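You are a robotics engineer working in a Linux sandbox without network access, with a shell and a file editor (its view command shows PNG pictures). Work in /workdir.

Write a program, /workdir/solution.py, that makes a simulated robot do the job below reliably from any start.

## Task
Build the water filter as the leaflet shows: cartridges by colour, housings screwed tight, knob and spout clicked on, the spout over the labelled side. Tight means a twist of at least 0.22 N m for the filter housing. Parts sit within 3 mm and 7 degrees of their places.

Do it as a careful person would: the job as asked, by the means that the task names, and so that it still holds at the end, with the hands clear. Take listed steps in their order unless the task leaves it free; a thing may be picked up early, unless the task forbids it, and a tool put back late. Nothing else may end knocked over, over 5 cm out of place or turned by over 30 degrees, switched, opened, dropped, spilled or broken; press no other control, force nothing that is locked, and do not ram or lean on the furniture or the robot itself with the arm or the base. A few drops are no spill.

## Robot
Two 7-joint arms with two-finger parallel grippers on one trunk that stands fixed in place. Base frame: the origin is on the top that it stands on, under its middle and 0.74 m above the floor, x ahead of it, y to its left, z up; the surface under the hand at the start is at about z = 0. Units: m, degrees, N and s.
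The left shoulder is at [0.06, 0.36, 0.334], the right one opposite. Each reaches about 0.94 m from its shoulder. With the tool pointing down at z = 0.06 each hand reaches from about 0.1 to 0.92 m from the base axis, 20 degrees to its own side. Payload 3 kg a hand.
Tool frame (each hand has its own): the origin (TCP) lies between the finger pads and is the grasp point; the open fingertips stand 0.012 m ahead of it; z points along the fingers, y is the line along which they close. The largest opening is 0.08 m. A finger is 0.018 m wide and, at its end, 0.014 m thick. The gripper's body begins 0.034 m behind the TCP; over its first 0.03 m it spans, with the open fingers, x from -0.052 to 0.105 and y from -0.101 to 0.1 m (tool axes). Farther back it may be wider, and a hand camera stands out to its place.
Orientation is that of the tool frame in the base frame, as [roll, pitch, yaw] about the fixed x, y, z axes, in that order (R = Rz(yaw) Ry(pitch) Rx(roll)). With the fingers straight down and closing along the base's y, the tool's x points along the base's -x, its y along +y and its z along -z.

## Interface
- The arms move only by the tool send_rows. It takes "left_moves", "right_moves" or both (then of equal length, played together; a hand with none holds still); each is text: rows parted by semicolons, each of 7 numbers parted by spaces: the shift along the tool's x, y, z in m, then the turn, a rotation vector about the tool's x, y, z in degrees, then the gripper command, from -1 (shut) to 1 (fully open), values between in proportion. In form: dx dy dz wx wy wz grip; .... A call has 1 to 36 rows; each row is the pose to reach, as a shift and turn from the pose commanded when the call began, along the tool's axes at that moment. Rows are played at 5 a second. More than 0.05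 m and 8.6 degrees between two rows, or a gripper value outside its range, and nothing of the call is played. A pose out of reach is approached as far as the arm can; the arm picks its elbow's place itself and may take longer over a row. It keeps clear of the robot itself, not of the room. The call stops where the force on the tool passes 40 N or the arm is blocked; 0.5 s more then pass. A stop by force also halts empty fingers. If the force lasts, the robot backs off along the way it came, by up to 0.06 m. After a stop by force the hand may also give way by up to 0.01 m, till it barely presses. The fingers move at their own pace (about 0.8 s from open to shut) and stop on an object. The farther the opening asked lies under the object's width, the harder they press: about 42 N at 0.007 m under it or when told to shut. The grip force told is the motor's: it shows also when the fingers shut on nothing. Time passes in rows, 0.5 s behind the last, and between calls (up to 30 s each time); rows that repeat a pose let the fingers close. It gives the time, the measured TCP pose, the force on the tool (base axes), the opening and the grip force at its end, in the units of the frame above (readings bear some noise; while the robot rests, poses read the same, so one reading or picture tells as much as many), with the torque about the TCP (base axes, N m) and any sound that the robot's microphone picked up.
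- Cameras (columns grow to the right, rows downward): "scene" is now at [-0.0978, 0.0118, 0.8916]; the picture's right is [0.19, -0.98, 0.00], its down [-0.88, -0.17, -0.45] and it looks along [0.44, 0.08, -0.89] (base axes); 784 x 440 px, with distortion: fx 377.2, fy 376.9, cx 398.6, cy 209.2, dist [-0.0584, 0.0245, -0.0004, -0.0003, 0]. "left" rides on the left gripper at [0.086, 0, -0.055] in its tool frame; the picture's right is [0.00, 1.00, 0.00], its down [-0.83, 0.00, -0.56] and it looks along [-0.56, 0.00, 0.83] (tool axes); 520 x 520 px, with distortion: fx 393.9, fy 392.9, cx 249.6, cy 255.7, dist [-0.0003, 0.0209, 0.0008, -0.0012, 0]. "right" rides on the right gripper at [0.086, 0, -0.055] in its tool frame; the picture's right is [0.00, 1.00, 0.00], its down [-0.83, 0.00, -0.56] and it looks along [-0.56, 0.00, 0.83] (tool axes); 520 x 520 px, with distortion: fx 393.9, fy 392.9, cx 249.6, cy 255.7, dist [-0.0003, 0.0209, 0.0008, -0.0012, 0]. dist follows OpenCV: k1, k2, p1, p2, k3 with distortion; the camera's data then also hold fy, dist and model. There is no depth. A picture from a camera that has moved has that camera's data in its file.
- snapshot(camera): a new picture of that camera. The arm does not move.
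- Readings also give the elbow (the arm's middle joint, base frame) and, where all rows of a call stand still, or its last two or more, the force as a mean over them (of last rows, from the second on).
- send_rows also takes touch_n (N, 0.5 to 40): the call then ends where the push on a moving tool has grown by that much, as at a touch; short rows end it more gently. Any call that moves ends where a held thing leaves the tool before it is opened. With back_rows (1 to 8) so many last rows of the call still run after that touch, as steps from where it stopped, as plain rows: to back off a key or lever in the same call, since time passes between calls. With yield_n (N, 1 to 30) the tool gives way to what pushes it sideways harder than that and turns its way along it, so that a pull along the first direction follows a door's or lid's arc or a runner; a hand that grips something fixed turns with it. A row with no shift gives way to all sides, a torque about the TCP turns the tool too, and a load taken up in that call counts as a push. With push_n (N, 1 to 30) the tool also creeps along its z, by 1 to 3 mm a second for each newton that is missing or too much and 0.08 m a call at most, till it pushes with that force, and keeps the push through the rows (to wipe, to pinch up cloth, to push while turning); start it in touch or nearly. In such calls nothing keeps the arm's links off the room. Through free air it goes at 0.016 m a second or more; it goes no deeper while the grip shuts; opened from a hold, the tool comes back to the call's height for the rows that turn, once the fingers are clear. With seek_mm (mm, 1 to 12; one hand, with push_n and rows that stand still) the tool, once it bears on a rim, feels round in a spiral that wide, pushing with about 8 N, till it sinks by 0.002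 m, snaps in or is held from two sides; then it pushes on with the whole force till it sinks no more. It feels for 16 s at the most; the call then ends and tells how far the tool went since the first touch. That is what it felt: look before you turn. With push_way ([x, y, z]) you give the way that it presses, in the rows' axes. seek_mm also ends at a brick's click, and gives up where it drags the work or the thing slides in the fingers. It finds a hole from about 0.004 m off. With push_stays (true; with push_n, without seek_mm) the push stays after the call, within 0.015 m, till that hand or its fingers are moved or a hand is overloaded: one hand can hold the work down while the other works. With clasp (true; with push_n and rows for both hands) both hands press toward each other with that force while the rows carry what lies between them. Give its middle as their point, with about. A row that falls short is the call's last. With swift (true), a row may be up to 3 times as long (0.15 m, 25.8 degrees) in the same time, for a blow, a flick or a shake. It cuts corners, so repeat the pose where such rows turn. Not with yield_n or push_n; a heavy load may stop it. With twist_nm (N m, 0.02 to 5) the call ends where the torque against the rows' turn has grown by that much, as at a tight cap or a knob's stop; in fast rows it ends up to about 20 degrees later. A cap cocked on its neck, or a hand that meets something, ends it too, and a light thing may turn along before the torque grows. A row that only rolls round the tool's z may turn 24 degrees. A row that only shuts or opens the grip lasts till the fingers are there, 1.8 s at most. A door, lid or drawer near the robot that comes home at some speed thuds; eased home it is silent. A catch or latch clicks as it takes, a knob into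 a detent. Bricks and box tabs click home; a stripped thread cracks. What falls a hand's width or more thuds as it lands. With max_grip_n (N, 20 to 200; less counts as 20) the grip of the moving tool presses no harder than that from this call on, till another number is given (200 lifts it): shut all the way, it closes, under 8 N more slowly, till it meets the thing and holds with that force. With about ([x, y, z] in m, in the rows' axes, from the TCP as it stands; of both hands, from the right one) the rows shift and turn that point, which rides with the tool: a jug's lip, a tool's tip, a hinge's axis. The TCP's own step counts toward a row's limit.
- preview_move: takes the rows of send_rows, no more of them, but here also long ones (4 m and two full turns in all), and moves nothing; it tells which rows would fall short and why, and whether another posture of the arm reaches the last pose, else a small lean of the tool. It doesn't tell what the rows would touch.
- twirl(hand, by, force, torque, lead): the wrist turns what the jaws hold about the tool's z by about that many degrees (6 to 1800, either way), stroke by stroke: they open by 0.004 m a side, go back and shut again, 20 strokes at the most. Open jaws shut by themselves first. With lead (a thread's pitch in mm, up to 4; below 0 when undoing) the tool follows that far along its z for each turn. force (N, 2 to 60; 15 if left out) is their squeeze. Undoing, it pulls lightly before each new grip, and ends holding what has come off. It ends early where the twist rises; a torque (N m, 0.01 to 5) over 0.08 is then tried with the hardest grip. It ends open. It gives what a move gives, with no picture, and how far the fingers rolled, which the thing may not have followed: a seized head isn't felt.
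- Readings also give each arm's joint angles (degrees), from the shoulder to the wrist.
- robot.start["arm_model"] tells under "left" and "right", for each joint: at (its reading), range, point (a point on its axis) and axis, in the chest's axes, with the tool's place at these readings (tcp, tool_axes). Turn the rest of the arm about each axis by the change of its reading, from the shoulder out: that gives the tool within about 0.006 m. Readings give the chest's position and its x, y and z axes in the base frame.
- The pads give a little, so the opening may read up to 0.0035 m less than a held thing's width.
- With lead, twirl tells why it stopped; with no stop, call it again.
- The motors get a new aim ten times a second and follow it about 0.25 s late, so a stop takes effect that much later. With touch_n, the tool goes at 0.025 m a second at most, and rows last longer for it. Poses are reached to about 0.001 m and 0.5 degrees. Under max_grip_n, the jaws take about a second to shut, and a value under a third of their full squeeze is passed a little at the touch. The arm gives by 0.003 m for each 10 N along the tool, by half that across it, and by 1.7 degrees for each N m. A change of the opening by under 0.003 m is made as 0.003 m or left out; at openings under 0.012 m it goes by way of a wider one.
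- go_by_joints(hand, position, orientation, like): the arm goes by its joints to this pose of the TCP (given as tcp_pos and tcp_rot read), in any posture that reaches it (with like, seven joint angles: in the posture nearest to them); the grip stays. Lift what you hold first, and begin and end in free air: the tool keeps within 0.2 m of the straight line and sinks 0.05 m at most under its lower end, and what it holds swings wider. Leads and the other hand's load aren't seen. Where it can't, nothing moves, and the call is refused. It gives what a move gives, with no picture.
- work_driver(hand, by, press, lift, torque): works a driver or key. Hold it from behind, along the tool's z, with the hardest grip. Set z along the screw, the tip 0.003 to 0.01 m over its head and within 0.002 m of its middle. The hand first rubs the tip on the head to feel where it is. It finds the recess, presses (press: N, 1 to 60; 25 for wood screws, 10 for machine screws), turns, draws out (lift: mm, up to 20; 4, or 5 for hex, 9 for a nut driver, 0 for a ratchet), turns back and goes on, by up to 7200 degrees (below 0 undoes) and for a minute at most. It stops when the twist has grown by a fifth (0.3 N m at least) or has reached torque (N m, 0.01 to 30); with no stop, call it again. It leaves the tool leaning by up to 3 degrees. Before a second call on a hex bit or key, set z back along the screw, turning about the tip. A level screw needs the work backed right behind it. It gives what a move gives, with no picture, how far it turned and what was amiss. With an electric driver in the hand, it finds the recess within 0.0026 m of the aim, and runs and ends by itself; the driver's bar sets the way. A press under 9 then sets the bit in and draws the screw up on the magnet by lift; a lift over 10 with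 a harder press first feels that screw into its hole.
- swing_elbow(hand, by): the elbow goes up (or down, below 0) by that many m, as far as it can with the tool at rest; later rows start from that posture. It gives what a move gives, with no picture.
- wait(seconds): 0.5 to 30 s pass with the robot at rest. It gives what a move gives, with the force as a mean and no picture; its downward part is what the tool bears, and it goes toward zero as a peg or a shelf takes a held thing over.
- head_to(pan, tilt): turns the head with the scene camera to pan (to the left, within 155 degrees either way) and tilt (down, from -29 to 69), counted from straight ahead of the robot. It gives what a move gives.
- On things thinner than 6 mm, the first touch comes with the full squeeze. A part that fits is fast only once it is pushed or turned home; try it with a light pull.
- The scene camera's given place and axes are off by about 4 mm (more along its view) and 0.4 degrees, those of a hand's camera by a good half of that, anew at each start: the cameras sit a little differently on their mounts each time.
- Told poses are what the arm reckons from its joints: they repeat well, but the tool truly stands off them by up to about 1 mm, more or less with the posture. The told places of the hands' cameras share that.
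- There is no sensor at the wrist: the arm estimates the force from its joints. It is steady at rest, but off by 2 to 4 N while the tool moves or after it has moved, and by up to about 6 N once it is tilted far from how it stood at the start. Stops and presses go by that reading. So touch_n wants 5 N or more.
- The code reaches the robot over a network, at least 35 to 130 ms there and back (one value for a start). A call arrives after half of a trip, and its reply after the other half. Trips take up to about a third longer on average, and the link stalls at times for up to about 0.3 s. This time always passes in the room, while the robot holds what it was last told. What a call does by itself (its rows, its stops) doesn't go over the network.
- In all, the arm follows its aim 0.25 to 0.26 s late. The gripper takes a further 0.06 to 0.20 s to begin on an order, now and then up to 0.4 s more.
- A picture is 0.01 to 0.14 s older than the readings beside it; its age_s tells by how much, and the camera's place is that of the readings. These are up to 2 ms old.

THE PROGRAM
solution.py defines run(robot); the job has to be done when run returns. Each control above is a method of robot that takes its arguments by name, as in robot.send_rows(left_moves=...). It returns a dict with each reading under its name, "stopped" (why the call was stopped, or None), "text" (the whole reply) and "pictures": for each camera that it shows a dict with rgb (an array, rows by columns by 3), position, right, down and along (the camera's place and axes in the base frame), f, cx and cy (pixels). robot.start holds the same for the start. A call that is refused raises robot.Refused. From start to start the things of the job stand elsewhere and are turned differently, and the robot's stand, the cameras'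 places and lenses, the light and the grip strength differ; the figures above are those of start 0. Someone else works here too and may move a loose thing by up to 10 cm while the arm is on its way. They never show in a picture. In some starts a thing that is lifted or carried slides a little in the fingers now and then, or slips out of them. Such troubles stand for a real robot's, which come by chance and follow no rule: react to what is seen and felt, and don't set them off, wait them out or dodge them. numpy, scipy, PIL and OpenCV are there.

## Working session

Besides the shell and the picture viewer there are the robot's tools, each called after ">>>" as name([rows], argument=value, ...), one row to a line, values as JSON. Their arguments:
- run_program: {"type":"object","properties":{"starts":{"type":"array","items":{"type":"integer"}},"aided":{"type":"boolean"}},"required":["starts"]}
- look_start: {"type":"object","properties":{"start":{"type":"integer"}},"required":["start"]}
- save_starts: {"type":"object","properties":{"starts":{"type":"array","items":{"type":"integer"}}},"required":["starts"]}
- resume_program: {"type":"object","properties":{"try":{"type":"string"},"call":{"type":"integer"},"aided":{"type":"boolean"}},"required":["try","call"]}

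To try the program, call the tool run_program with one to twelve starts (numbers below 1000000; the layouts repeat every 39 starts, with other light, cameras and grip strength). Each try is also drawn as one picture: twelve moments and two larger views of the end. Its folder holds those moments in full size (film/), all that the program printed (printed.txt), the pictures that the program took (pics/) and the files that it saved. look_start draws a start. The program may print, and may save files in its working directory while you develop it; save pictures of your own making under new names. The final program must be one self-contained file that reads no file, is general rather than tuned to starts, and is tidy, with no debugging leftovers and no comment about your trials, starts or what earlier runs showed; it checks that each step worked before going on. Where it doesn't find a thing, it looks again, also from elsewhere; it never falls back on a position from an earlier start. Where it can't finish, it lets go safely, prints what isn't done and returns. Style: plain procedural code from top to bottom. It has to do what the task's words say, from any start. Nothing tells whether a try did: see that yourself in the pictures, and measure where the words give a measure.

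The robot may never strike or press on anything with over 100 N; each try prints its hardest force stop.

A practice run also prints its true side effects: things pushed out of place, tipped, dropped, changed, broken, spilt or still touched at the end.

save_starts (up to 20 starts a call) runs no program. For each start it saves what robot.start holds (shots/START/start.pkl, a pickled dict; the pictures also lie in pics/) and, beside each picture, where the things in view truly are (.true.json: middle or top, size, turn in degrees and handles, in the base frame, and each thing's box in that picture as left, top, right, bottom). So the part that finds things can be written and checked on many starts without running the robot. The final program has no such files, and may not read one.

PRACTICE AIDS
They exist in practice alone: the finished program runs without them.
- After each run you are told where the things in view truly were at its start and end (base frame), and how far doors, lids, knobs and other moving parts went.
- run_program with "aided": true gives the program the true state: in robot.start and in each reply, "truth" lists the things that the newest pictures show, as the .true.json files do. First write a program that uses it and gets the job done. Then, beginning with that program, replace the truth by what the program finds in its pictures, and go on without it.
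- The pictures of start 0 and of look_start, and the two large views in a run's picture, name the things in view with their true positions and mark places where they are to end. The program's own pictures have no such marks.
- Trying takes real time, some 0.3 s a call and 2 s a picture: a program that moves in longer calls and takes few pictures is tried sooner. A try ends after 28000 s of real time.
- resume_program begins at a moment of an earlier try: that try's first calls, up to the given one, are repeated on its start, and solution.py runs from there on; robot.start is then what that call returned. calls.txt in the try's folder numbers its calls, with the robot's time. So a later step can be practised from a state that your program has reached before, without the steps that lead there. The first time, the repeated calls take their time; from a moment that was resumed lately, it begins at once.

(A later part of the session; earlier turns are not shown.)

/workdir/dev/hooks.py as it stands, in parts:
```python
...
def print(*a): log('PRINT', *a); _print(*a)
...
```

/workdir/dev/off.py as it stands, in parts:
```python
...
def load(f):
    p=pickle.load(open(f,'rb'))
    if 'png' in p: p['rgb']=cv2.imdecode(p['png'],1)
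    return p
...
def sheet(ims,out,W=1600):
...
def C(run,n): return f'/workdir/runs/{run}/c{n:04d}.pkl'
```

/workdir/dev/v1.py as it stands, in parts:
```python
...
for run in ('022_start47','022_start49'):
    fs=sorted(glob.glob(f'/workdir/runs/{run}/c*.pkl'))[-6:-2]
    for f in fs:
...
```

```bash
cd /workdir; cat dev/off.py dev/w7.py; ls runs | tail -20; ls runs/027_start68 | head -20; tail -30 runs/027_start68/log.txt | cut -c1-220; tail -5 runs/027_start68/calls.txt | cut -c1-200; cat runs/027_start68/printed.txt | tail
```

```text
import sys,pickle,glob,types,numpy as np,cv2
np.set_printoptions(precision=4,suppress=True,linewidth=220)
def build(parts=None):
    src=''.join(open(f).read() for f in sorted(glob.glob('/workdir/src/p*.py')))
    m=types.ModuleType('sol'); exec(compile(src,'sol','exec'),m.__dict__); m.note=lambda *a:None; m.time=types.SimpleNamespace(sleep=lambda s:0); return m
def load(f):
    p=pickle.load(open(f,'rb'))
    if 'png' in p: p['rgb']=cv2.imdecode(p['png'],1)
    return p
def reset(m):
    m.state.clear(); m.things.clear(); m.state.update(wood={},mount={},random=np.random.default_rng(0),load=None,lost={})
def view(m,p,cam=None):
    cam=cam or p.get('cam','right')
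    class R:
        def snapshot(s,camera): return dict(p.get('reply',{}),pictures={camera:p})
    m.state['robot']=R()
    if 'reply' not in p:
        old=m.robot_solids
        if 'tool' in p:
            T=np.eye(4); T[:3,3],T[:3,:3]=p['tool']; m.robot_solids=lambda c:m.placed(T,m.fingers(p['gap']))
        else: m.robot_solids=lambda c:[]
        m.state['wood'].setdefault(cam,np.array([.55,.05,4.6]))
        v=m.take_picture(cam); m.robot_solids=old
    else: m.state['reply']=p['reply']; v=m.take_picture(cam)
    v['rgb']=p['rgb']; v['truth']=p.get('truth'); return v
def overlay(m,v,items,sc=2,crop=True,hiding=[]):
    im=cv2.resize(v['rgb'][:,:,::-1],None,fx=sc,fy=sc,interpolation=cv2.INTER_CUBIC); U=[]
    for kind,T in items:
        P,N=m.outline_points(v,kind,T,hiding); uv=(m.project(v,m.apply(T,P))+.5)*sc-.5; U.append(uv)
        for q in uv: cv2.circle(im,(int(round(q[0])),int(round(q[1]))),1 if sc>2 else 0,(0,255,0),-1)
    U=np.vstack(U)
    if crop and len(U):
        a=(U.min(0)-25).clip(0).astype(int); b=(U.max(0)+25).astype(int); im=im[a[1]:b[1],a[0]:b[0]]
    return im
def sheet(ims,out,W=1600):
    rows=[];cur=[];w=0
    for i in ims:
        if w+i.shape[1]>W and cur: rows.append(cur);cur=[];w=0
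        cur.append(i[:,:W]);w+=i.shape[1]
    rows.append(cur); R=[]
    for r in rows:
        H=max(i.shape[0] for i in r); x=np.hstack([cv2.copyMakeBorder(i,0,H-i.shape[0],0,0,0) for i in r]); R.append(cv2.copyMakeBorder(x,0,0,0,max(0,W-x.shape[1]),0)[:,:W])
    cv2.imwrite(out,np.vstack(R))
import copy,json
def replay(m,f,mount=None):
    """restore things and state as they were at this picture"""
    p=load(f); m.state.clear(); m.state.update(copy.deepcopy(p['state'])); m.things.clear(); m.things.update(copy.deepcopy(p['things'])); m.state['reply']=p['reply']; m.state.setdefault('lost',{})
    if mount is not None: m.state['mount']=mount
    class R:
        def snapshot(s,camera): return dict(pictures={camera:p})
    m.state['robot']=R(); v=m.take_picture(p['cam']); v['rgb']=p['rgb']; v['truth']=p.get('truth'); return v
def C(run,n): return f'/workdir/runs/{run}/c{n:04d}.pkl'
"""replay every 7-view survey of the given runs: w7.py pattern [regex]"""
import sys,re,time,os; sys.path.insert(0,'/workdir/dev')
from off import *
m=build(); KEY={'ring':'sealing ring','housing':'housing','knob':'knob','spout':'spout','beige cartridge':'sediment','black cartridge':'carbon','blue cartridge':'mineral'}
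only=sys.argv[2] if len(sys.argv)>2 else ''; verbose=len(sys.argv)>3
for run in sorted(glob.glob('/workdir/runs/'+sys.argv[1])):
    ns=sorted(int(f[-8:-4]) for f in glob.glob(run+'/c*.pkl')); seen=set()
    for l in open(run+'/log.txt'):
        r=re.match(r'(\d+) t\d+ survey',l)
        if not r: continue
        i=ns.index(int(r[1])); fs=[f'{run}/c{n:04d}.pkl' for n in ns[i-6:i+1]]
        V=[replay(m,f) for f in fs]; names=[n for n in m.state['lost'] if n not in m.things]
        if not names: continue
        name=names[0]; tag=f'{run[-11:]} {r[1]} {name}'
        if not re.search(only,tag): continue
        T=[t for v in V for t in v['truth'] or [] if KEY.get(name,KEY.get(m.kind_of(name))) in t['name'] and all(np.linalg.norm(m.middle_of(o)-t['centre'])>0.012 for o in m.things if m.kind_of(o)==m.kind_of(name))]
        t=T[0] if T else None
        if t and (name,*np.round(t['centre'],2)) in seen: continue
        if t: seen.add((name,*np.round(t['centre'],2)))
        if isinstance(m.state['lost'],set): m.state['lost']={n:(np.array(t['centre'][:2]) if t else np.zeros(2))+0.04 for n in m.state['lost']}
        L=[]; m.note=lambda w,*a: L.append(w[:3]+':'+'/'.join(['%.2f'%f[2] for f in a[1]] if w=='fit' else ['%.2f'%a[1]])) if a[0]==name else None
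        t0=time.time(); m.check_all(V); m.find_all(V)
        if name in m.things:
            P=m.things[name]['pose']; c=m.middle_of(name) if name!='spout' else (P@m.shift(0.033,0,0.0825))[:3,3]
            place={'ring':m.shift(m.NECKS[2],0,.037),'cartridge':m.shift(m.NECKS[2],0,.037),'housing':m.shift(m.NECKS[2],0,.042),'knob':m.shift(m.STEM,0,.045),'spout':m.shift(m.SOCKET,0,.042)@m.turn(2,-90)}[m.kind_of(name)]
            t1=time.time(); s=m.picking_site([name],place)
            plan='NO PICK' if s is m.NO_SITE else '%s hold %d cost %.1f%s'%(s['hand'],[h is s['hold'] for h in m.HOLDS[m.kind_of(name)]].index(True),s['cost'],' aside'*bool(s['aside'].any()))
            print(tag,'at',t and t['centre'],'err',t and ((c-t['centre'])*1000).round(1),'tilt %.0f/%s'%(m.tilt_of(P),t and t['tilt']),'t%.0f+%.0f'%(t1-t0,time.time()-t1),plan,' '.join(L[-14:]) if verbose else '',flush=True)
        else: print(tag,'NOT FOUND',t,L,flush=True)
026_start59
026_start60
026_start61
026_start62
026_start63
026_start64
026_start65
026_start66
027_start67
027_start68
027_start69
027_start70
027_start71
027_start72
027_start73
027_start74
027_start75
027_start76
027_start77
027_start79
c0006.pkl
c0007.pkl
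c0008.pkl
c0011.pkl
c0013.pkl
c0015.pkl
c0019.pkl
c0021.pkl
c0023.pkl
c0026.pkl
c0027.pkl
c0028.pkl
c0032.pkl
c0035.pkl
c0043.pkl
c0050.pkl
c0051.pkl
c0052.pkl
c0055.pkl
c0057.pkl
312 t606 fit black cartridge | 0.07 err[658.5 -1637.8 92.0] yaw 169.4/121.0 tilt 66.1/89 | 0.11 err[658.4 -1636.9 91.3] yaw 166.5/121.0 tilt 67.5/89
312 t606 fit black cartridge | 0.07 err[658.5 -1637.8 92.0] yaw 169.4/121.0 tilt 66.1/89
312 t606 survey ['black cartridge'] [('knob', [0.43, 0.301, 0.019], 175)]
312 t606 PRINT Trouble: the part is not to be seen
317 t610 fit base | 0.91 err[-2.0 -0.1 -32.0] yaw -77.6/-78.0 tilt 0.0/0
317 t610 fit leaflet | 0.84 ?
317 t610 fit housing 1 | 0.89 err[-2.2 -1.0 0.5] yaw -125.6/-125.0 tilt 90.0/90 | 0.72 err[-3.6 -2.7 0.5] yaw 54.6/-125.0 tilt 90.0/90
317 t610 fit housing 2 | 0.85 err[-1.9 -1.0 0.5] yaw -131.5/-131.0 tilt 90.0/90 | 0.64 err[-0.9 0.1 0.5] yaw 48.3/-131.0 tilt 90.0/90
317 t610 fit housing 3 | 0.82 err[-1.9 -1.1 0.5] yaw 104.2/104.0 tilt 90.0/90 | 0.56 err[-2.4 0.6 0.5] yaw -75.8/104.0 tilt 90.0/90
317 t610 fit blue cartridge | 0.75 err[-1.1 -0.1 0.0] yaw 0.0/24.0 tilt 0.0/0
317 t610 fit board | 0.62 ?
317 t610 fit spout | 0.49 err[0.8 0.0 -1.2] yaw -87.8/1.0 tilt 2.1/3
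317 t610 fit knob | 0.83 err[-1.0 -1.2 -0.6] yaw -24.5/100.0 tilt 174.6/0 | 0.85 err[-0.8 -1.3 -1.7] yaw -34.5/100.0 tilt 173.5/0
317 t610 fit knob | 0.57 err[-0.8 -1.4 -0.6] yaw 0.1/100.0 tilt 5.4/0 | 0.59 err[-0.6 -1.5 -1.5] yaw 0.1/100.0 tilt 6.3/0
317 t610 fit knob | 0.83 err[-1.0 -1.2 -0.6] yaw -24.5/100.0 tilt 174.6/0 | 0.57 err[-0.8 -1.4 -0.6] yaw 0.1/100.0 tilt 5.4/0
327 t631 fit base | 0.80 err[-1.9 0.0 -32.0] yaw -77.6/-78.0 tilt 0.0/0
327 t631 fit leaflet | 0.77 ?
327 t631 fit housing 1 | 0.77 err[-2.1 -0.7 0.5] yaw -125.6/-125.0 tilt 90.0/90 | 0.59 err[-2.0 0.0 0.5] yaw 54.9/-125.0 tilt 90.0/90
327 t631 fit housing 2 | 0.78 err[-2.0 -0.9 0.5] yaw -131.4/-131.0 tilt 90.0/90 | 0.58 err[-3.3 -2.3 0.5] yaw 48.5/-131.0 tilt 90.0/90
327 t631 fit housing 3 | 0.84 err[-1.8 -1.0 0.5] yaw 104.2/104.0 tilt 90.0/90 | 0.57 err[-2.4 0.9 0.5] yaw -75.8/104.0 tilt 90.0/90
327 t631 fit blue cartridge | 0.68 err[-0.9 0.0 0.0] yaw 0.0/24.0 tilt 0.0/0
327 t631 fit board | 0.65 ?
327 t631 fit spout | 0.60 err[-0.3 -0.6 -1.7] yaw -89.4/1.0 tilt 2.8/3
327 t631 fit knob | 0.63 err[-1.0 -1.4 -0.6] yaw -24.5/100.0 tilt 174.6/0 | 0.78 err[-0.6 -1.5 -4.3] yaw -33.1/100.0 tilt 174.3/0
327 t631 fit knob | 0.55 err[-0.8 -1.4 -0.6] yaw 0.1/100.0 tilt 5.4/0 | 0.57 err[-0.8 -1.2 -1.5] yaw 0.2/100.0 tilt 4.4/0
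327 t631 fit knob | 0.78 err[-0.6 -1.5 -0.3] yaw -33.1/100.0 tilt 174.3/0 | 0.55 err[-0.8 -1.4 -0.6] yaw 0.1/100.0 tilt 5.4/0
327 t631 find black cartridge 0.56
327 t631 fit black cartridge | 0.04 err[735.1 -1662.6 38.0] yaw 0.0/121.0 tilt 0.0/89 | 0.05 err[735.5 -1662.0 38.0] yaw -0.0/121.0 tilt 1.4/89
327 t631 fit black cartridge | 0.04 err[735.1 -1662.6 38.0] yaw 0.0/121.0 tilt 0.0/89
327 t631 find black cartridge 0.18
323 626.0 s go_by_joints
324 628.3 s go_by_joints
325 628.8 s snapshot
326 631.4 s go_by_joints
327 631.9 s snapshot
Trouble: the ring 1 left the fingers
Trouble: the ring 3 left the fingers
Trouble: test drop of ring 3
Trouble: test drop of beige cartridge
Trouble: the black cartridge left the fingers
Trouble: the part is not to be seen
Trouble: the part is not to be seen
```

```bash
cd /workdir; for s in 67 68 69 70 71 72 73 74 75 76 77 79; do d=runs/027_start$s; f0=$(ls $d/c0*.pkl | head -1); fl=$(ls $d/c*.pkl | tail -1); echo $s first $(date -r $f0 +%T) lastpic $(date -r $fl +%T) log $(date -r $d/log.txt +%T) calls $(date -r $d/calls.txt +%T) n=$(wc -l < $d/calls.txt) pics $(ls $d/c*.pkl | wc -l) "$(tail -1 $d/printed.txt | cut -c1-80)"; done; ls runs/027_start68 | grep -v pkl; du -sh runs; df -h /workdir | tail -1; free -m
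```

```text
67 first 01:42:32 lastpic 02:19:06 log 02:19:19 calls 00:00:00 n=659 pics 177 calls 659 time 1227.2 cpu 295
68 first 01:43:28 lastpic 02:06:06 log 02:06:53 calls 00:00:00 n=327 pics 96 Trouble: the part is not to be seen
69 first 01:43:31 lastpic 02:02:07 log 02:04:25 calls 00:00:00 n=344 pics 104 calls 344 time 645.3 cpu 209
70 first 01:42:34 lastpic 01:52:01 log 01:52:15 calls 00:00:00 n=151 pics 59 calls 151 time 306.7 cpu 95
71 first 01:43:02 lastpic 02:00:06 log 02:02:01 calls 00:00:00 n=355 pics 97 Trouble: test drop of housing 3
72 first 01:43:00 lastpic 02:08:56 log 02:09:14 calls 00:00:00 n=395 pics 118 calls 395 time 764.6 cpu 283
73 first 01:42:32 lastpic 02:01:04 log 02:02:05 calls 00:00:00 n=377 pics 108 Trouble: test drop of blue cartridge
74 first 01:43:02 lastpic 02:16:57 log 02:17:08 calls 00:00:00 n=596 pics 166 calls 596 time 1164.2 cpu 306
75 first 01:43:00 lastpic 01:57:43 log 01:57:45 calls 00:00:00 n=277 pics 83 calls 277 time 494.8 cpu 121
76 first 01:42:33 lastpic 02:13:30 log 02:14:47 calls 00:00:00 n=442 pics 121 calls 443 time 920.3 cpu 490
77 first 01:43:26 lastpic 01:52:22 log 01:53:41 calls 00:00:00 n=180 pics 52 Trouble: test drop of beige cartridge
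79 first 01:43:26 lastpic 01:53:05 log 01:53:30 calls 00:00:00 n=183 pics 54 Trouble: test drop of black cartridge
calls.txt
film
film.png
log.txt
pics
printed.txt
solution.py
3.5G	runs
/dev/vda        252G  5.0G   77G   7% /
               total        used        free      shared  buff/cache   available
Mem:            3984         332        3697          13         155        3651
Swap:              0           0           0
```

```bash
cd /workdir; cat >> dev/w7.py <<'E'
import resource; print('peak MB',resource.getrusage(resource.RUSAGE_SELF).ru_maxrss//1024)
E
(OMP_NUM_THREADS=1 python3 dev/w7.py '027_start6[79]' > /tmp/a.txt 2>&1 &) ; OMP_NUM_THREADS=1 python3 dev/w7.py '027_start7[02]' > /tmp/b.txt 2>&1; sleep 20; cat /tmp/a.txt /tmp/b.txt
```

```text
027_start67 165 ring 3 at [0.479, 0.124, 0.023] err [-0.8  1.5 -0.5] tilt 0/0 t15+1 left hold 1 cost 1.3 
027_start67 275 blue cartridge at [0.414, 0.237, 0.019] err [1.3 0.2 1.2] tilt 90/90 t49+1 left hold 7 cost 0.5 
027_start67 311 blue cartridge at [0.32, -0.029, 0.056] err [-0.4 -0.6  0. ] tilt 0/180 t19+0 right hold 0 cost 0.9 
027_start67 385 housing 1 at [0.406, -0.36, 0.028] err [0.3 0.5 0.5] tilt 90/90 t55+1 right hold 7 cost 0.4 
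027_start67 506 knob at [0.428, 0.281, 0.01] err [ 0.   1.4 -1.6] tilt 178/0 t13+0 left hold 7 cost 1.0 
027_start69 93 ring 2 at [0.476, 0.136, 0.023] err [-2.8 -0.1 -0.5] tilt 0/0 t12+1 left hold 1 cost 1.3 
027_start69 165 ring 3 at [0.483, 0.122, 0.023] err [-2.6 -0.8 -0.5] tilt 0/180 t14+1 left hold 0 cost 1.4 
027_start70 64 ring 1 at [0.362, -0.075, 0.003] err [ 0.3 -0.5 -2.1] tilt 2/180 t16+0 NO PICK 
027_start70 125 ring 3 at [0.248, -0.032, 0.04] err [ 1.2  0.7 -2.8] tilt 4/0 t17+0 NO PICK 
027_start72 64 ring 1 at [0.464, 0.037, 0.013] err [-2.4  1.6  4.6] tilt 23/24 t15+0 right hold 0 cost 1.1 
027_start72 148 ring 2 at [0.202, 0.044, 0.04] err [-1.1 -0.2  0.8] tilt 5/0 t15+0 right hold 2 cost 3.2 
027_start72 183 ring 3 at [0.358, 0.073, 0.003] err [0.2 0.1 1.8] tilt 1/180 t13+0 right hold 0 cost 1.2 
027_start72 268 black cartridge at [0.321, -0.049, 0.019] err [-2.9  0.3 -0.5] tilt 90/90 t41+1 left hold 7 cost 0.6 
027_start72 344 blue cartridge at [0.353, 0.373, 0.019] err [ 0.6 -0.6 -0.5] tilt 90/90 t45+1 left hold 5 cost 0.5 
027_start72 379 blue cartridge at [0.286, -0.046, 0.019] err [-2.1  0.4 -0.5] tilt 90/90 t47+2 NO PICK 
peak MB 1500
```

```bash
cd /workdir; cat /tmp/a.txt | tail -4; cat > dev/w8.py <<'E'
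"""sheet of the three overhead pictures of the last survey of runs"""
import sys,re; sys.path.insert(0,'/workdir/dev')
from off import *
ims=[]
for a in sys.argv[1:]:
    run,n=a.split(':'); ns=sorted(int(f[-8:-4]) for f in glob.glob(f'/workdir/runs/{run}/c*.pkl'))
    i=ns.index(int(n)) if n!='end' else len(ns)-1
    for k in ns[max(i-6,0):i+1]:
        p=load(C(run,k))
        if p['cam']=='scene':
            im=np.ascontiguousarray(p['rgb'][:,:,::-1]); cv2.putText(im,a,(5,20),0,0.6,(0,0,255),2); ims.append(im)
sheet(ims,'/tmp/s.png')
E
python3 dev/w8.py 027_start70:125 027_start72:379 027_start69:end 027_start74:end 027_start76:end 027_start75:end; for s in 69 74 76 75; do grep -E "PRINT|survey|DROPPED" runs/027_start$s/log.txt | tail -12 | cut -c1-200; echo; done
```

```text
027_start69 165 ring 3 at [0.483, 0.122, 0.023] err [-2.6 -0.8 -0.5] tilt 0/180 t14+1 left hold 0 cost 1.4 
027_start69 222 beige cartridge at [0.319, 0.387, 0.019] err [-1.3 -0.2 -0.5] tilt 90/90 t52+1 right hold 9 cost 1.3 
027_start69 325 black cartridge at [0.162, 0.32, 0.018] err [-1.  -0.4  0.5] tilt 90/90 t22+1 NO PICK 
peak MB 1609
206 t365 PRINT Trouble: test drop of beige cartridge
222 t388 survey [] [('beige cartridge', [0.328, 0.332, 0.018], 90)]
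308 t558 DROPPED black cartridge [0.411 0.245 0.271]
309 t560 PRINT Trouble: test drop of black cartridge
325 t586 survey [] [('black cartridge', [0.16, 0.264, 0.018], 90)]
325 t586 PRINT Trouble: no hand can take the part
330 t619 PRINT Trouble: no hand can take the part
333 t619 PRINT Trouble: no hand can take the part
336 t619 PRINT Trouble: no hand can take the part
339 t619 PRINT Trouble: no hand can take the part
342 t619 PRINT Trouble: no hand can take the part
344 t645 PRINT Not done: cartridge on neck 2, cartridge on neck 3, tight housing on neck 1, tight housing on neck 2, tight housing on neck 3, knob, spout

480 t910 PRINT Trouble: test drop of housing 2
497 t938 survey [] [('spout', [0.51, -0.17, 0.012], 1), ('housing 2', [0.426, 0.278, 0.027], 90)]
560 t1084 DROPPED knob [ 0.397 -0.079  0.269]
561 t1086 PRINT Trouble: test drop of knob
577 t1112 survey [] [('spout', [0.509, -0.17, 0.012], 1), ('knob', [0.392, -0.091, 0.0], 0)]
577 t1112 PRINT Trouble: no hand can take the part
582 t1134 PRINT Trouble: no hand can take the part
585 t1134 PRINT Trouble: no hand can take the part
588 t1134 PRINT Trouble: no hand can take the part
591 t1134 PRINT Trouble: no hand can take the part
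594 t1134 PRINT Trouble: no hand can take the part
596 t1164 PRINT Not done: knob, spout

294 t477 PRINT Trouble: the housing 3 left the fingers
311 t503 survey [] [('housing 3', [0.234, -0.275, 0.0], 0)]
407 t692 DROPPED housing 2 [ 0.436 -0.141  0.28 ]
408 t693 PRINT Trouble: test drop of housing 2
424 t722 survey [] [('housing 3', [0.231, -0.274, -0.0], 2), ('housing 2', [0.258, 0.05, 0.104], 128)]
424 t722 PRINT Trouble: no hand can take the part
429 t758 PRINT Trouble: no hand can take the part
432 t758 PRINT Trouble: no hand can take the part
435 t758 PRINT Trouble: no hand can take the part
438 t758 PRINT Trouble: no hand can take the part
441 t758 PRINT Trouble: no hand can take the part
443 t920 PRINT Not done: tight housing on neck 2, tight housing on neck 3, knob, spout

104 t182 PRINT Trouble: test drop of ring 3
120 t205 survey [] [('ring 3', [0.244, 0.001, 0.0], 0)]
190 t326 DROPPED black cartridge [0.338 0.552 0.272]
191 t327 PRINT Trouble: test drop of black cartridge
207 t350 survey [] [('black cartridge', [0.331, 0.574, 0.018], 90)]
231 t422 PRINT Trouble: the black cartridge is not where it was
240 t439 PRINT Trouble: the black cartridge is not where it was
249 t453 PRINT Trouble: the black cartridge is not where it was
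258 t466 PRINT Trouble: the black cartridge is not where it was
267 t479 PRINT Trouble: the black cartridge is not where it was
276 t492 PRINT Trouble: the black cartridge is not where it was
277 t495 PRINT Not done: cartridge on neck 2, cartridge on neck 3, tight housing on neck 1, tight housing on neck 2, tight housing on neck 3, knob, spout
```

View /tmp/s.png

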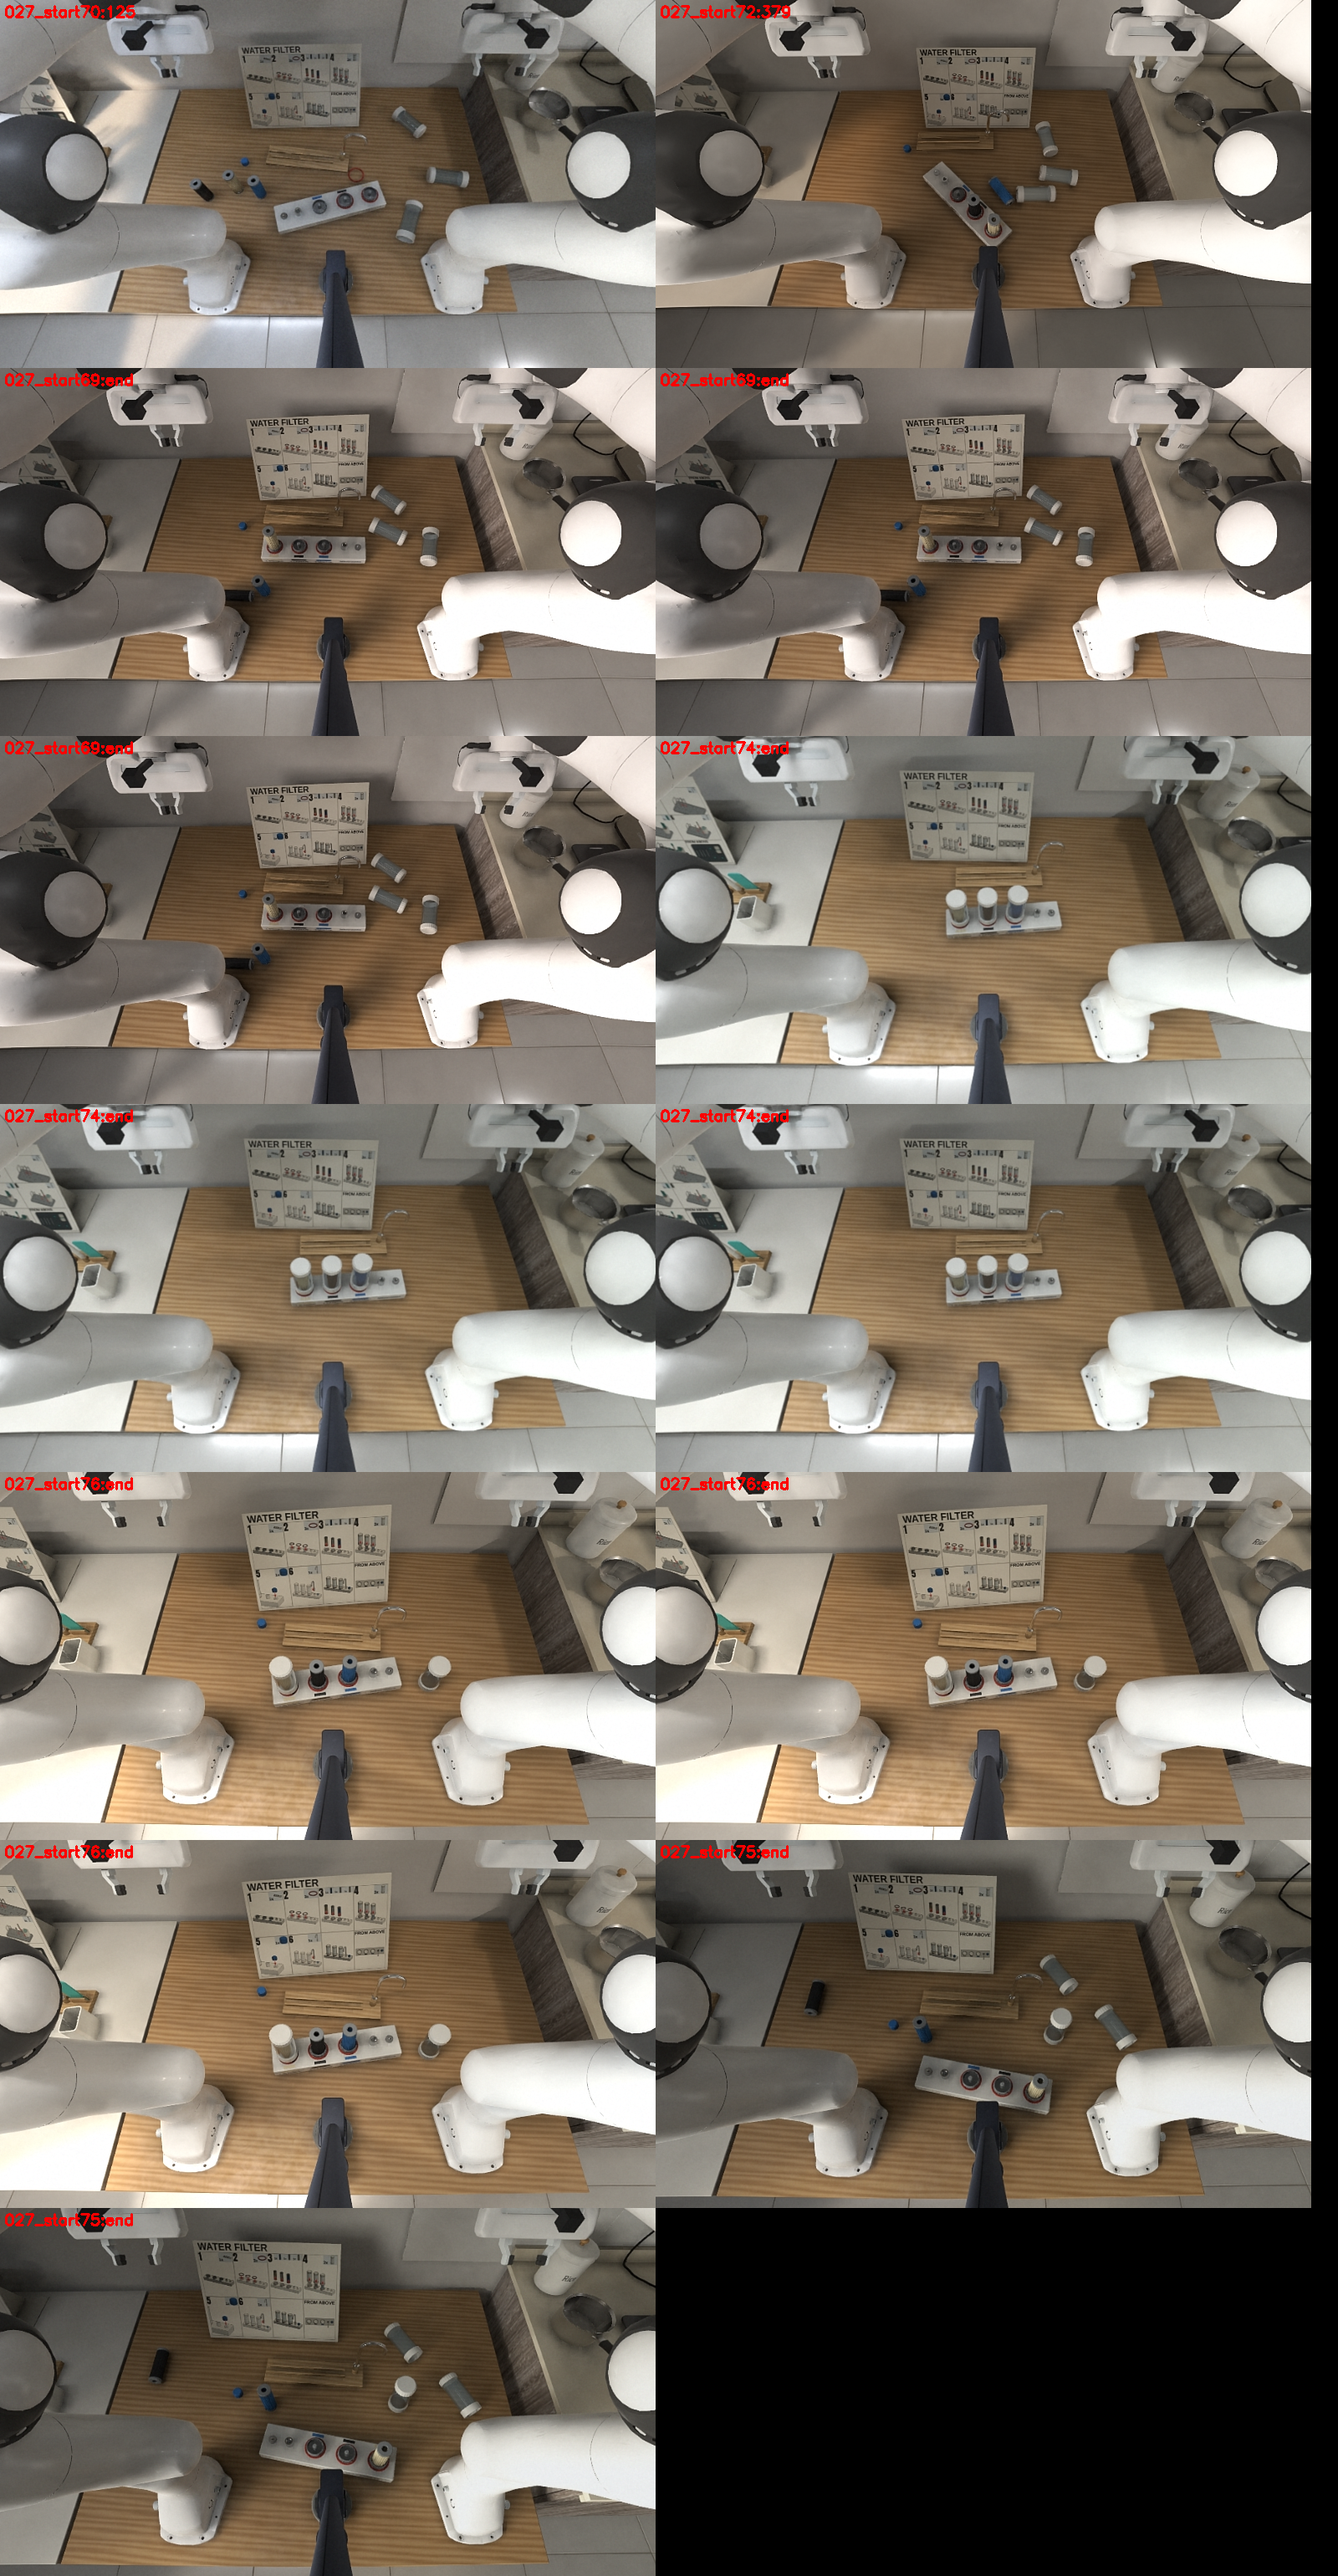

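```bash
cd /workdir; for d in runs/02[0-7]_*; do [ -f $d/log.txt ] && awk -v d=$d '/SITE/{site=$0} /grip /{g=$1" "$2} /left the fingers/{print substr(d,6), "grip@"g, "|", $1,$2, $5,$6,$7, "|", prev} /survey/{if(p) print "      ", substr($0,1,140); p=0} /left the fingers/{p=1} {prev=substr($0,1,110)}' $d/log.txt; done | cut -c1-200 | head -70; grep -E "black cartridge|SITE" runs/027_start75/log.txt | tail -32 | cut -c1-190 | head -24
```

```text
022_start44 grip@314 t512 | 315 t514 the housing 2 | 315 t512    >> send_rows ['stopped in row 6 (left hand): the held thing left the tool; the commanded pose is n
       322 t523 survey []
022_start52 grip@103 t173 | 108 t181 the ring 3 | 108 t179    >> send_rows ['stopped in row 9 (left hand): the held thing left the tool; the commanded pose is n
       127 t234 survey ['ring 3']
022_start53 grip@69 t129 | 70 t130 the ring 2 | 70 t129    >> send_rows ['stopped in row 4 (right hand): the held thing left the tool; the commanded pose is n
       77 t141 survey []
022_start53 grip@88 t161 | 89 t162 the ring 3 | 89 t161    >> send_rows ['stopped in row 4 (right hand): the held thing left the tool; the commanded pose is n
       96 t169 survey []
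022_start54 grip@68 t127 | 69 t129 the ring 2 | 69 t127    >> send_rows ['stopped in row 7 (left hand): the held thing left the tool; the commanded pose is no
       76 t136 survey []
025_start0 grip@88 t164 | 91 t170 the ring 1 | 91 t168    >> go_by_joints ['stopped (right hand): the held thing left the tool; the commanded pose is now the
025_start14 grip@113 t201 | 114 t202 the beige cartridge | 114 t201    >> send_rows ['stopped in row 2 (right hand): the held thing left the tool; the commanded pose is 
026_start58 grip@140 t216 | 141 t217 the beige cartridge | 141 t216    >> send_rows ['stopped in row 4 (left hand): the held thing left the tool; the commanded pose is n
       158 t243 survey [] [('beige cartridge', [0.304, 0.435, 0.0], 0)]
026_start58 grip@191 t322 | 196 t331 the black cartridge | 196 t329    >> send_rows ['stopped in row 10 (left hand): the held thing left the tool; the commanded pose is 
       213 t359 survey ['black cartridge'] []
026_start60 grip@112 t187 | 114 t191 the ring 3 | 114 t190    >> go_by_joints ['heard: thud', 'stopped (left hand): the held thing left the tool; the commanded 
       130 t215 survey [] [('ring 3', [0.287, -0.027, 0.036], 60)]
026_start64 grip@112 t186 | 113 t188 the ring 3 | 113 t186    >> send_rows ['heard: thud', 'stopped in row 8 (left hand): the held thing left the tool; the comm
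       130 t214 survey [] [('ring 3', [0.446, 0.092, 0.02], 0)]
026_start64 grip@140 t249 | 141 t250 the ring 3 | 141 t249    >> send_rows ['stopped in row 4 (right hand): the held thing left the tool; the commanded pose is 
       158 t277 survey [] [('ring 3', [0.445, 0.091, 0.02], 0)]
026_start64 grip@463 t814 | 465 t820 the housing 3 | 465 t816    >> go_by_joints ['heard: thud', 'stopped (right hand): the held thing left the tool; the commanded
       481 t843 survey [] [('housing 3', [0.468, -0.231, 0.028], 90)]
027_start67 grip@258 t428 | 259 t431 the blue cartridge | 259 t428    >> send_rows ['heard: thud', 'stopped in row 11 (right hand): the held thing left the tool; the co
       275 t455 survey [] [('blue cartridge', [0.428, 0.183, 0.02], 90)]
027_start68 grip@39 t80 | 45 t91 the ring 1 | 45 t88    >> send_rows ['stopped in row 9 (right hand): the held thing left the tool; the commanded pose is no
       62 t119 survey [] [('ring 1', [0.121, 0.162, 0.047], 24)]
027_start68 grip@121 t225 | 123 t230 the ring 3 | 123 t228    >> go_by_joints ['heard: thud', 'stopped (left hand): the held thing left the tool; the commanded 
       139 t256 survey [] [('ring 3', [0.184, 0.032, 0.044], 21)]
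027_start68 grip@278 t524 | 281 t529 the black cartridge | 281 t528    >> go_by_joints ['heard: thud', 'stopped (left hand): the held thing left the tool; the commanded 
       297 t553 survey ['black cartridge'] [('knob', [0.431, 0.3, 0.019], 177)]
027_start72 grip@121 t225 | 131 t237 the ring 2 | 131 t236    >> send_rows ['stopped in row 1 (left hand): the held thing left the tool; the commanded pose is n
       148 t264 survey [] [('ring 2', [0.201, 0.044, 0.035], 4)]
027_start72 grip@326 t602 | 327 t603 the blue cartridge | 327 t602    >> send_rows ['stopped in row 5 (right hand): the held thing left the tool; the commanded pose is 
       344 t629 survey [] [('blue cartridge', [0.321, 0.327, 0.018], 90)]
027_start76 grip@293 t476 | 294 t477 the housing 3 | 294 t476    >> send_rows ['stopped in row 5 (left hand): the held thing left the tool; the commanded pose is n
       311 t503 survey [] [('housing 3', [0.234, -0.275, 0.0], 0)]
207 t350 survey [] [('black cartridge', [0.331, 0.574, 0.018], 90)]
208 t382 SITE left black cartridge cost 0.60 lean -90 [0.3309 0.5741 0.0185] [-39. -27.  -1. 162.  -1.  45.  72.] 0.0 0.0
211 t389 fit black cartridge | 0.80 err[1.1 0.5 -0.5] yaw 111.3/21.0 tilt 90.0/90 | 0.85 err[1.1 0.4 -0.4] yaw 111.4/21.0 tilt 90.6/90
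211 t389 fit black cartridge | 0.80 err[1.1 0.5 -0.5] yaw 111.3/21.0 tilt 90.0/90
214 t393 fit black cartridge | 0.71 err[1.3 0.2 -0.5] yaw 111.4/21.0 tilt 90.0/90 | 0.76 err[1.1 0.7 -1.4] yaw 111.3/21.0 tilt 90.1/90
214 t393 fit black cartridge | 0.71 err[1.3 0.2 -0.5] yaw 111.4/21.0 tilt 90.0/90
218 t399 grip left black cartridge z 0.0191 F [0.1, 0.6, 1.5] M [-0.04, 0.36, 0.16] gap 0.0357 40.2
219 t402 SITE left black cartridge cost 0.63 lean -90 [0.354  0.57   0.0185] [-35. -22.   1. 158.   0.  44. -35.] 0.0 0.0
221 t406 hold black cartridge 0.75 0.76 err[0.8 -0.6 -1.7] yaw 0.3/-90.0 tilt 90.7/90 change [-0.9 -0.1  1.1  0.   0.6  0.2]
229 t418 SITE left black cartridge cost 0.60 lean 75 [0.354  0.57   0.0185] [ -31.   -2.    5.  135.   -7.   61. -202.] 0.0 0.0
231 t422 fit black cartridge | 0.25 err[-1.9 36.6 -0.5] yaw -0.2/90.0 tilt 90.0/90
231 t422 PRINT Trouble: the black cartridge is not where it was
236 t430 fit black cartridge | 0.39 err[-3.8 38.8 -0.5] yaw -0.3/90.0 tilt 90.0/90
237 t436 SITE left black cartridge cost 0.71 lean -59 [0.3502 0.5772 0.0185] [-22.   6.  -2. 124. -12.  78. -19.] 0.0 0.0
240 t439 fit black cartridge | 0.30 err[1.3 36.5 -0.5] yaw -0.2/90.0 tilt 90.0/90
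240 t439 PRINT Trouble: the black cartridge is not where it was
245 t444 fit black cartridge | 0.40 err[-3.4 38.6 -0.5] yaw -0.3/90.0 tilt 90.0/90
246 t449 SITE left black cartridge cost 0.74 lean -59 [0.3506 0.5769 0.0185] [-22.   6.  -3. 124. -12.  78. -19.] 0.0 0.0
249 t453 fit black cartridge | 0.31 err[2.5 36.4 -0.5] yaw -0.1/90.0 tilt 90.0/90
249 t453 PRINT Trouble: the black cartridge is not where it was
254 t457 fit black cartridge | 0.39 err[-3.8 38.5 -0.5] yaw -0.6/90.0 tilt 90.0/90
255 t462 SITE left black cartridge cost 0.92 lean -59 [0.3502 0.5771 0.0185] [-22.   6.  -2. 124. -12.  78. -19.] 0.0 0.0
258 t466 fit black cartridge | 0.32 err[2.3 36.5 -0.5] yaw -0.2/90.0 tilt 90.0/90
258 t466 PRINT Trouble: the black cartridge is not where it was
```

```bash
cd /workdir; sed -n '/^506 .*survey/,$p' runs/027_start67/log.txt | grep -vE "fit (housing|base|leaflet|board|spout)" | cut -c1-200 | head -70
```

```text
506 t903 survey [] [('knob', [0.428, 0.283, 0.0], 0)]
507 t925 SITE left knob cost 1.16 lean 20 [0.4281 0.2827 0.    ] [ 10. -10.   4. 144.  -5.  66. -13.] 0.0 0.0
510 t931 fit knob | 0.44 err[2.9 0.1 0.0] yaw 0.0/146.0 tilt 0.0/0 | 0.53 err[2.2 0.1 1.2] yaw -0.5/146.0 tilt 13.1/0
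510 t931 fit knob | 0.66 err[1.0 1.1 0.0] yaw 0.0/146.0 tilt 180.0/0 | 0.91 err[2.3 0.5 -1.8] yaw -24.3/146.0 tilt 172.3/0
510 t931 fit knob | 0.44 err[2.9 0.1 0.0] yaw 0.0/146.0 tilt 0.0/0 | 0.91 err[2.3 0.5 -0.8] yaw -24.3/146.0 tilt 172.3/0
511 t934 SITE left knob cost 0.82 lean 160 [0.4291 0.282  0.0191] [  10.  -15.    4.  149.   -4.   58. -194.] 0.0 0.0
513 t939 fit knob | 0.69 err[3.0 0.3 -0.8] yaw -24.2/146.0 tilt 172.3/0 | 0.89 err[2.4 0.8 -3.3] yaw -8.8/146.0 tilt 177.8/0
513 t939 fit knob | 0.63 err[1.4 1.2 -0.8] yaw 0.0/146.0 tilt 7.7/0 | 0.78 err[2.8 0.5 2.0] yaw 2.6/146.0 tilt 0.4/0
513 t939 fit knob | 0.89 err[2.4 0.8 -1.3] yaw -8.8/146.0 tilt 177.8/0 | 0.78 err[2.8 0.5 2.0] yaw 2.6/146.0 tilt 0.4/0
514 t942 SITE left knob cost 1.15 lean -20 [0.4308 0.2816 0.002 ] [  10.  -19.   -4.  155.   24.   49. -114.] 0.0 0.0
516 t944 fit knob | 0.62 err[1.9 1.2 2.0] yaw 2.6/146.0 tilt 0.4/0 | 0.57 err[1.7 0.7 1.3] yaw 2.6/146.0 tilt 0.3/0
516 t944 fit knob | 0.80 err[2.3 3.0 2.0] yaw 107.2/146.0 tilt 179.6/0 | 0.85 err[2.0 1.5 -1.3] yaw -57.2/146.0 tilt 179.0/0
516 t944 fit knob | 0.62 err[1.9 1.2 2.0] yaw 2.6/146.0 tilt 0.4/0 | 0.80 err[2.3 3.0 2.0] yaw 107.2/146.0 tilt 179.6/0
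517 t947 SITE left knob cost 0.54 lean 160 [0.4304 0.2839 0.022 ] [   8.  -19.   -3.  155.   25.   49. -115.] 0.0 0.0
518 t947 fit knob | 0.79 err[2.4 3.1 2.0] yaw 107.2/146.0 tilt 179.6/0 | 0.89 err[1.9 1.7 -0.9] yaw -172.6/146.0 tilt 179.3/0
518 t947 fit knob | 0.60 err[1.9 1.2 2.0] yaw 2.6/146.0 tilt 0.4/0 | 0.57 err[1.7 0.6 1.4] yaw 2.8/146.0 tilt 6.9/0
518 t947 fit knob | 0.79 err[2.4 3.1 2.0] yaw 107.2/146.0 tilt 179.6/0 | 0.60 err[1.9 1.2 2.0] yaw 2.6/146.0 tilt 0.4/0
521 t951 fit knob | 0.33 err[3.0 4.9 2.0] yaw 107.2/146.0 tilt 179.6/0 | 0.62 err[1.6 1.1 -2.2] yaw -111.3/146.0 tilt 177.5/0
521 t951 fit knob | 0.44 err[1.8 3.3 2.0] yaw 2.6/146.0 tilt 0.4/0 | 0.75 err[1.4 0.3 -0.1] yaw 2.0/146.0 tilt 0.5/0
521 t951 fit knob | 0.62 err[1.6 1.1 -1.2] yaw -111.3/146.0 tilt 177.5/0 | 0.75 err[1.4 0.3 -0.1] yaw 2.0/146.0 tilt 0.5/0
522 t951    >> send_rows ['left hand out of reach, approached as far as the arm can: row 10 (row 10: joint 5, 7 at its end (1 is at the shoulder); short by 0.002 m and 7.0 degrees)']
523 t958    >> send_rows ['left hand out of reach, approached as far as the arm can: row 1 (row 1: joint 5, 7 at its end (1 is at the shoulder); short by 0.001 m and 6.0 degrees)']
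524 t958    >> send_rows ['left hand out of reach, approached as far as the arm can: row 1 (row 1: joint 5, 7 at its end (1 is at the shoulder); short by 0.001 m and 6.0 degrees)']
524 t959 PRINT Trouble: the hand fell short of its goal
532 t972 fit knob | 0.63 err[2.4 0.2 -0.1] yaw 2.0/146.0 tilt 0.5/0 | 0.61 err[1.6 0.5 -0.5] yaw 2.1/146.0 tilt 3.2/0
532 t972 fit knob | 0.75 err[0.4 1.2 -0.1] yaw -71.6/146.0 tilt 179.5/0 | 0.87 err[1.2 0.9 -2.0] yaw -55.3/146.0 tilt 176.4/0
532 t972 fit knob | 0.63 err[2.4 0.2 -0.1] yaw 2.0/146.0 tilt 0.5/0 | 0.87 err[1.2 0.9 -1.0] yaw -55.3/146.0 tilt 176.4/0
533 t977 SITE left knob cost 0.92 lean 160 [0.4288 0.2824 0.019 ] [ -4. -24.  11. 162.  43.  39. -99.] 0.0 0.0
539 t987 fit knob | 0.51 err[0.6 2.2 -1.0] yaw -55.2/146.0 tilt 176.4/0 | 0.61 err[1.0 1.1 -2.2] yaw -66.6/146.0 tilt 175.3/0
539 t987 fit knob | 0.54 err[1.9 -0.6 -1.0] yaw 2.0/146.0 tilt 3.6/0 | 0.71 err[1.5 0.2 -0.3] yaw 1.6/146.0 tilt 0.6/0
539 t987 fit knob | 0.51 err[0.6 2.2 -1.0] yaw -55.2/146.0 tilt 176.4/0 | 0.71 err[1.5 0.2 -0.3] yaw 1.6/146.0 tilt 0.6/0
540 t987    >> send_rows ['left hand out of reach, approached as far as the arm can: row 9 (row 9: joint 5, 7 at its end (1 is at the shoulder); short by 0.002 m and 8.0 degrees)']
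541 t992    >> send_rows ['left hand out of reach, approached as far as the arm can: row 1 (row 1: joint 5, 7 at its end (1 is at the shoulder); short by 0.001 m and 5.0 degrees)']
542 t992    >> send_rows ['left hand out of reach, approached as far as the arm can: row 1 (row 1: joint 5, 7 at its end (1 is at the shoulder); short by 0.001 m and 5.0 degrees)']
542 t994 PRINT Trouble: the hand fell short of its goal
550 t1005 fit knob | 0.62 err[2.2 0.8 -0.3] yaw 1.6/146.0 tilt 0.6/0 | 0.60 err[1.8 1.0 -0.5] yaw 1.6/146.0 tilt 2.5/0
550 t1005 fit knob | 0.79 err[0.3 1.3 -0.3] yaw -33.5/146.0 tilt 179.4/0 | 0.88 err[0.8 0.8 -2.0] yaw -54.2/146.0 tilt 176.5/0
550 t1005 fit knob | 0.62 err[2.2 0.8 -0.3] yaw 1.6/146.0 tilt 0.6/0 | 0.79 err[0.3 1.3 -0.3] yaw -33.5/146.0 tilt 179.4/0
551 t1013 SITE left knob cost 1.27 lean 20 [ 0.4303  0.2817 -0.0003] [  8. -10.   2. 143.   5.  66.   9.] 0.0 0.0
554 t1018 fit knob | 0.46 err[2.4 0.4 -0.3] yaw 1.6/146.0 tilt 0.6/0 | 0.54 err[2.0 0.5 -0.6] yaw 2.6/146.0 tilt 5.4/0
554 t1018 fit knob | 0.70 err[0.9 0.3 -0.3] yaw -33.5/146.0 tilt 179.4/0 | 0.87 err[1.8 0.3 -2.0] yaw 3.6/146.0 tilt 173.6/0
554 t1018 fit knob | 0.46 err[2.4 0.4 -0.3] yaw 1.6/146.0 tilt 0.6/0 | 0.87 err[1.8 0.3 -0.0] yaw 3.6/146.0 tilt 173.6/0
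555 t1020 SITE left knob cost 0.87 lean 160 [0.4287 0.2813 0.0199] [  14.  -14.   -3.  148.    3.   59. -168.] 0.0 0.0
557 t1025 fit knob | 0.64 err[3.3 0.8 -0.0] yaw 3.6/146.0 tilt 173.6/0 | 0.85 err[2.1 0.8 -3.4] yaw 14.9/146.0 tilt 177.1/0
557 t1025 fit knob | 0.58 err[1.4 0.6 -0.0] yaw 1.9/146.0 tilt 6.4/0 | 0.71 err[2.7 0.9 2.2] yaw 1.1/146.0 tilt 0.3/0
557 t1025 fit knob | 0.85 err[2.1 0.8 -1.4] yaw 14.9/146.0 tilt 177.1/0 | 0.71 err[2.7 0.9 2.2] yaw 1.1/146.0 tilt 0.3/0
558 t1029 SITE right knob cost 1.25 lean 0 [0.4307 0.2819 0.0022] [ 61.  41.  -1.  74.   1.  66. -62.] 0.0 0.0
562 t1037 fit knob | 0.76 err[1.2 0.6 2.2] yaw 1.1/146.0 tilt 0.3/0 | 0.75 err[1.3 0.6 2.3] yaw 0.8/146.0 tilt 0.9/0
562 t1037 fit knob | 0.79 err[2.0 -0.4 2.2] yaw 104.5/146.0 tilt 179.7/0 | 0.84 err[1.5 0.4 -0.6] yaw 59.0/146.0 tilt 178.8/0
562 t1037 fit knob | 0.76 err[1.2 0.6 2.2] yaw 1.1/146.0 tilt 0.3/0 | 0.79 err[2.0 -0.4 2.2] yaw 104.5/146.0 tilt 179.7/0
565 t1042 fit knob | 0.43 err[1.7 -0.4 2.2] yaw 1.1/146.0 tilt 0.3/0 | 0.72 err[0.8 1.1 -0.4] yaw 1.0/146.0 tilt 0.6/0
565 t1042 fit knob | 0.34 err[3.9 -2.3 2.2] yaw 104.5/146.0 tilt 179.7/0 | 0.67 err[0.9 0.7 -3.2] yaw 132.2/146.0 tilt 179.6/0
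565 t1042 fit knob | 0.72 err[0.8 1.1 -0.4] yaw 1.0/146.0 tilt 0.6/0 | 0.67 err[0.9 0.7 -1.2] yaw 132.2/146.0 tilt 179.6/0
567 t1047 down [0.1 0.0 3.1] z 0.0197 F [-2.3, -0.6, -0.2] M [0.01, -0.1, 0.22] gap 0.0416 0.0
569 t1049 grip right knob z 0.0170 F [-1.9, -0.8, -0.1] M [-0.07, -0.11, 0.33] gap 0.0269 42.8
571 t1052    >> send_rows ['heard: thud']
572 t1055 DROPPED knob [0.428 0.282 0.153]
573 t1056 PRINT Trouble: test drop of knob
590 t1085 find knob 0.89
590 t1085 fit knob | 0.56 err[0.7 0.4 0.0] yaw 0.0/146.0 tilt 0.0/0 | 0.57 err[0.7 0.5 -0.2] yaw 0.2/146.0 tilt 2.2/0
590 t1085 fit knob | 0.73 err[0.4 0.3 0.0] yaw 0.0/146.0 tilt 180.0/0 | 0.85 err[0.8 0.4 -3.2] yaw 26.3/146.0 tilt 178.2/0
590 t1085 fit knob | 0.56 err[0.7 0.4 0.0] yaw 0.0/146.0 tilt 0.0/0 | 0.85 err[0.8 0.4 -1.2] yaw 26.3/146.0 tilt 178.2/0
590 t1085 find knob 0.94
590 t1085 find knob 0.93
590 t1085 find knob 0.94
590 t1085 fit knob | 0.57 err[-0.5 0.1 2.0] yaw -147.3/146.0 tilt 14.2/0 | 0.58 err[-0.4 0.0 2.5] yaw -147.4/146.0 tilt 12.8/0
590 t1085 fit knob | 0.62 err[-0.2 -0.2 2.0] yaw 32.7/146.0 tilt 165.8/0 | 0.80 err[0.7 0.4 -1.4] yaw 34.6/146.0 tilt 170.5/0
590 t1085 fit knob | 0.57 err[-0.5 0.1 2.0] yaw -147.3/146.0 tilt 14.2/0 | 0.80 err[0.7 0.4 -0.4] yaw 34.6/146.0 tilt 170.5/0
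590 t1085 fit knob | 0.53 err[-0.4 0.3 1.8] yaw -132.1/146.0 tilt 18.2/0 | 0.57 err[-0.1 0.5 1.3] yaw -131.9/146.0 tilt 16.9/0
590 t1085 fit knob | 0.60 err[-0.1 0.1 1.8] yaw 47.9/146.0 tilt 161.8/0 | 0.64 err[0.2 0.2 0.9] yaw 46.3/146.0 tilt 164.9/0
```

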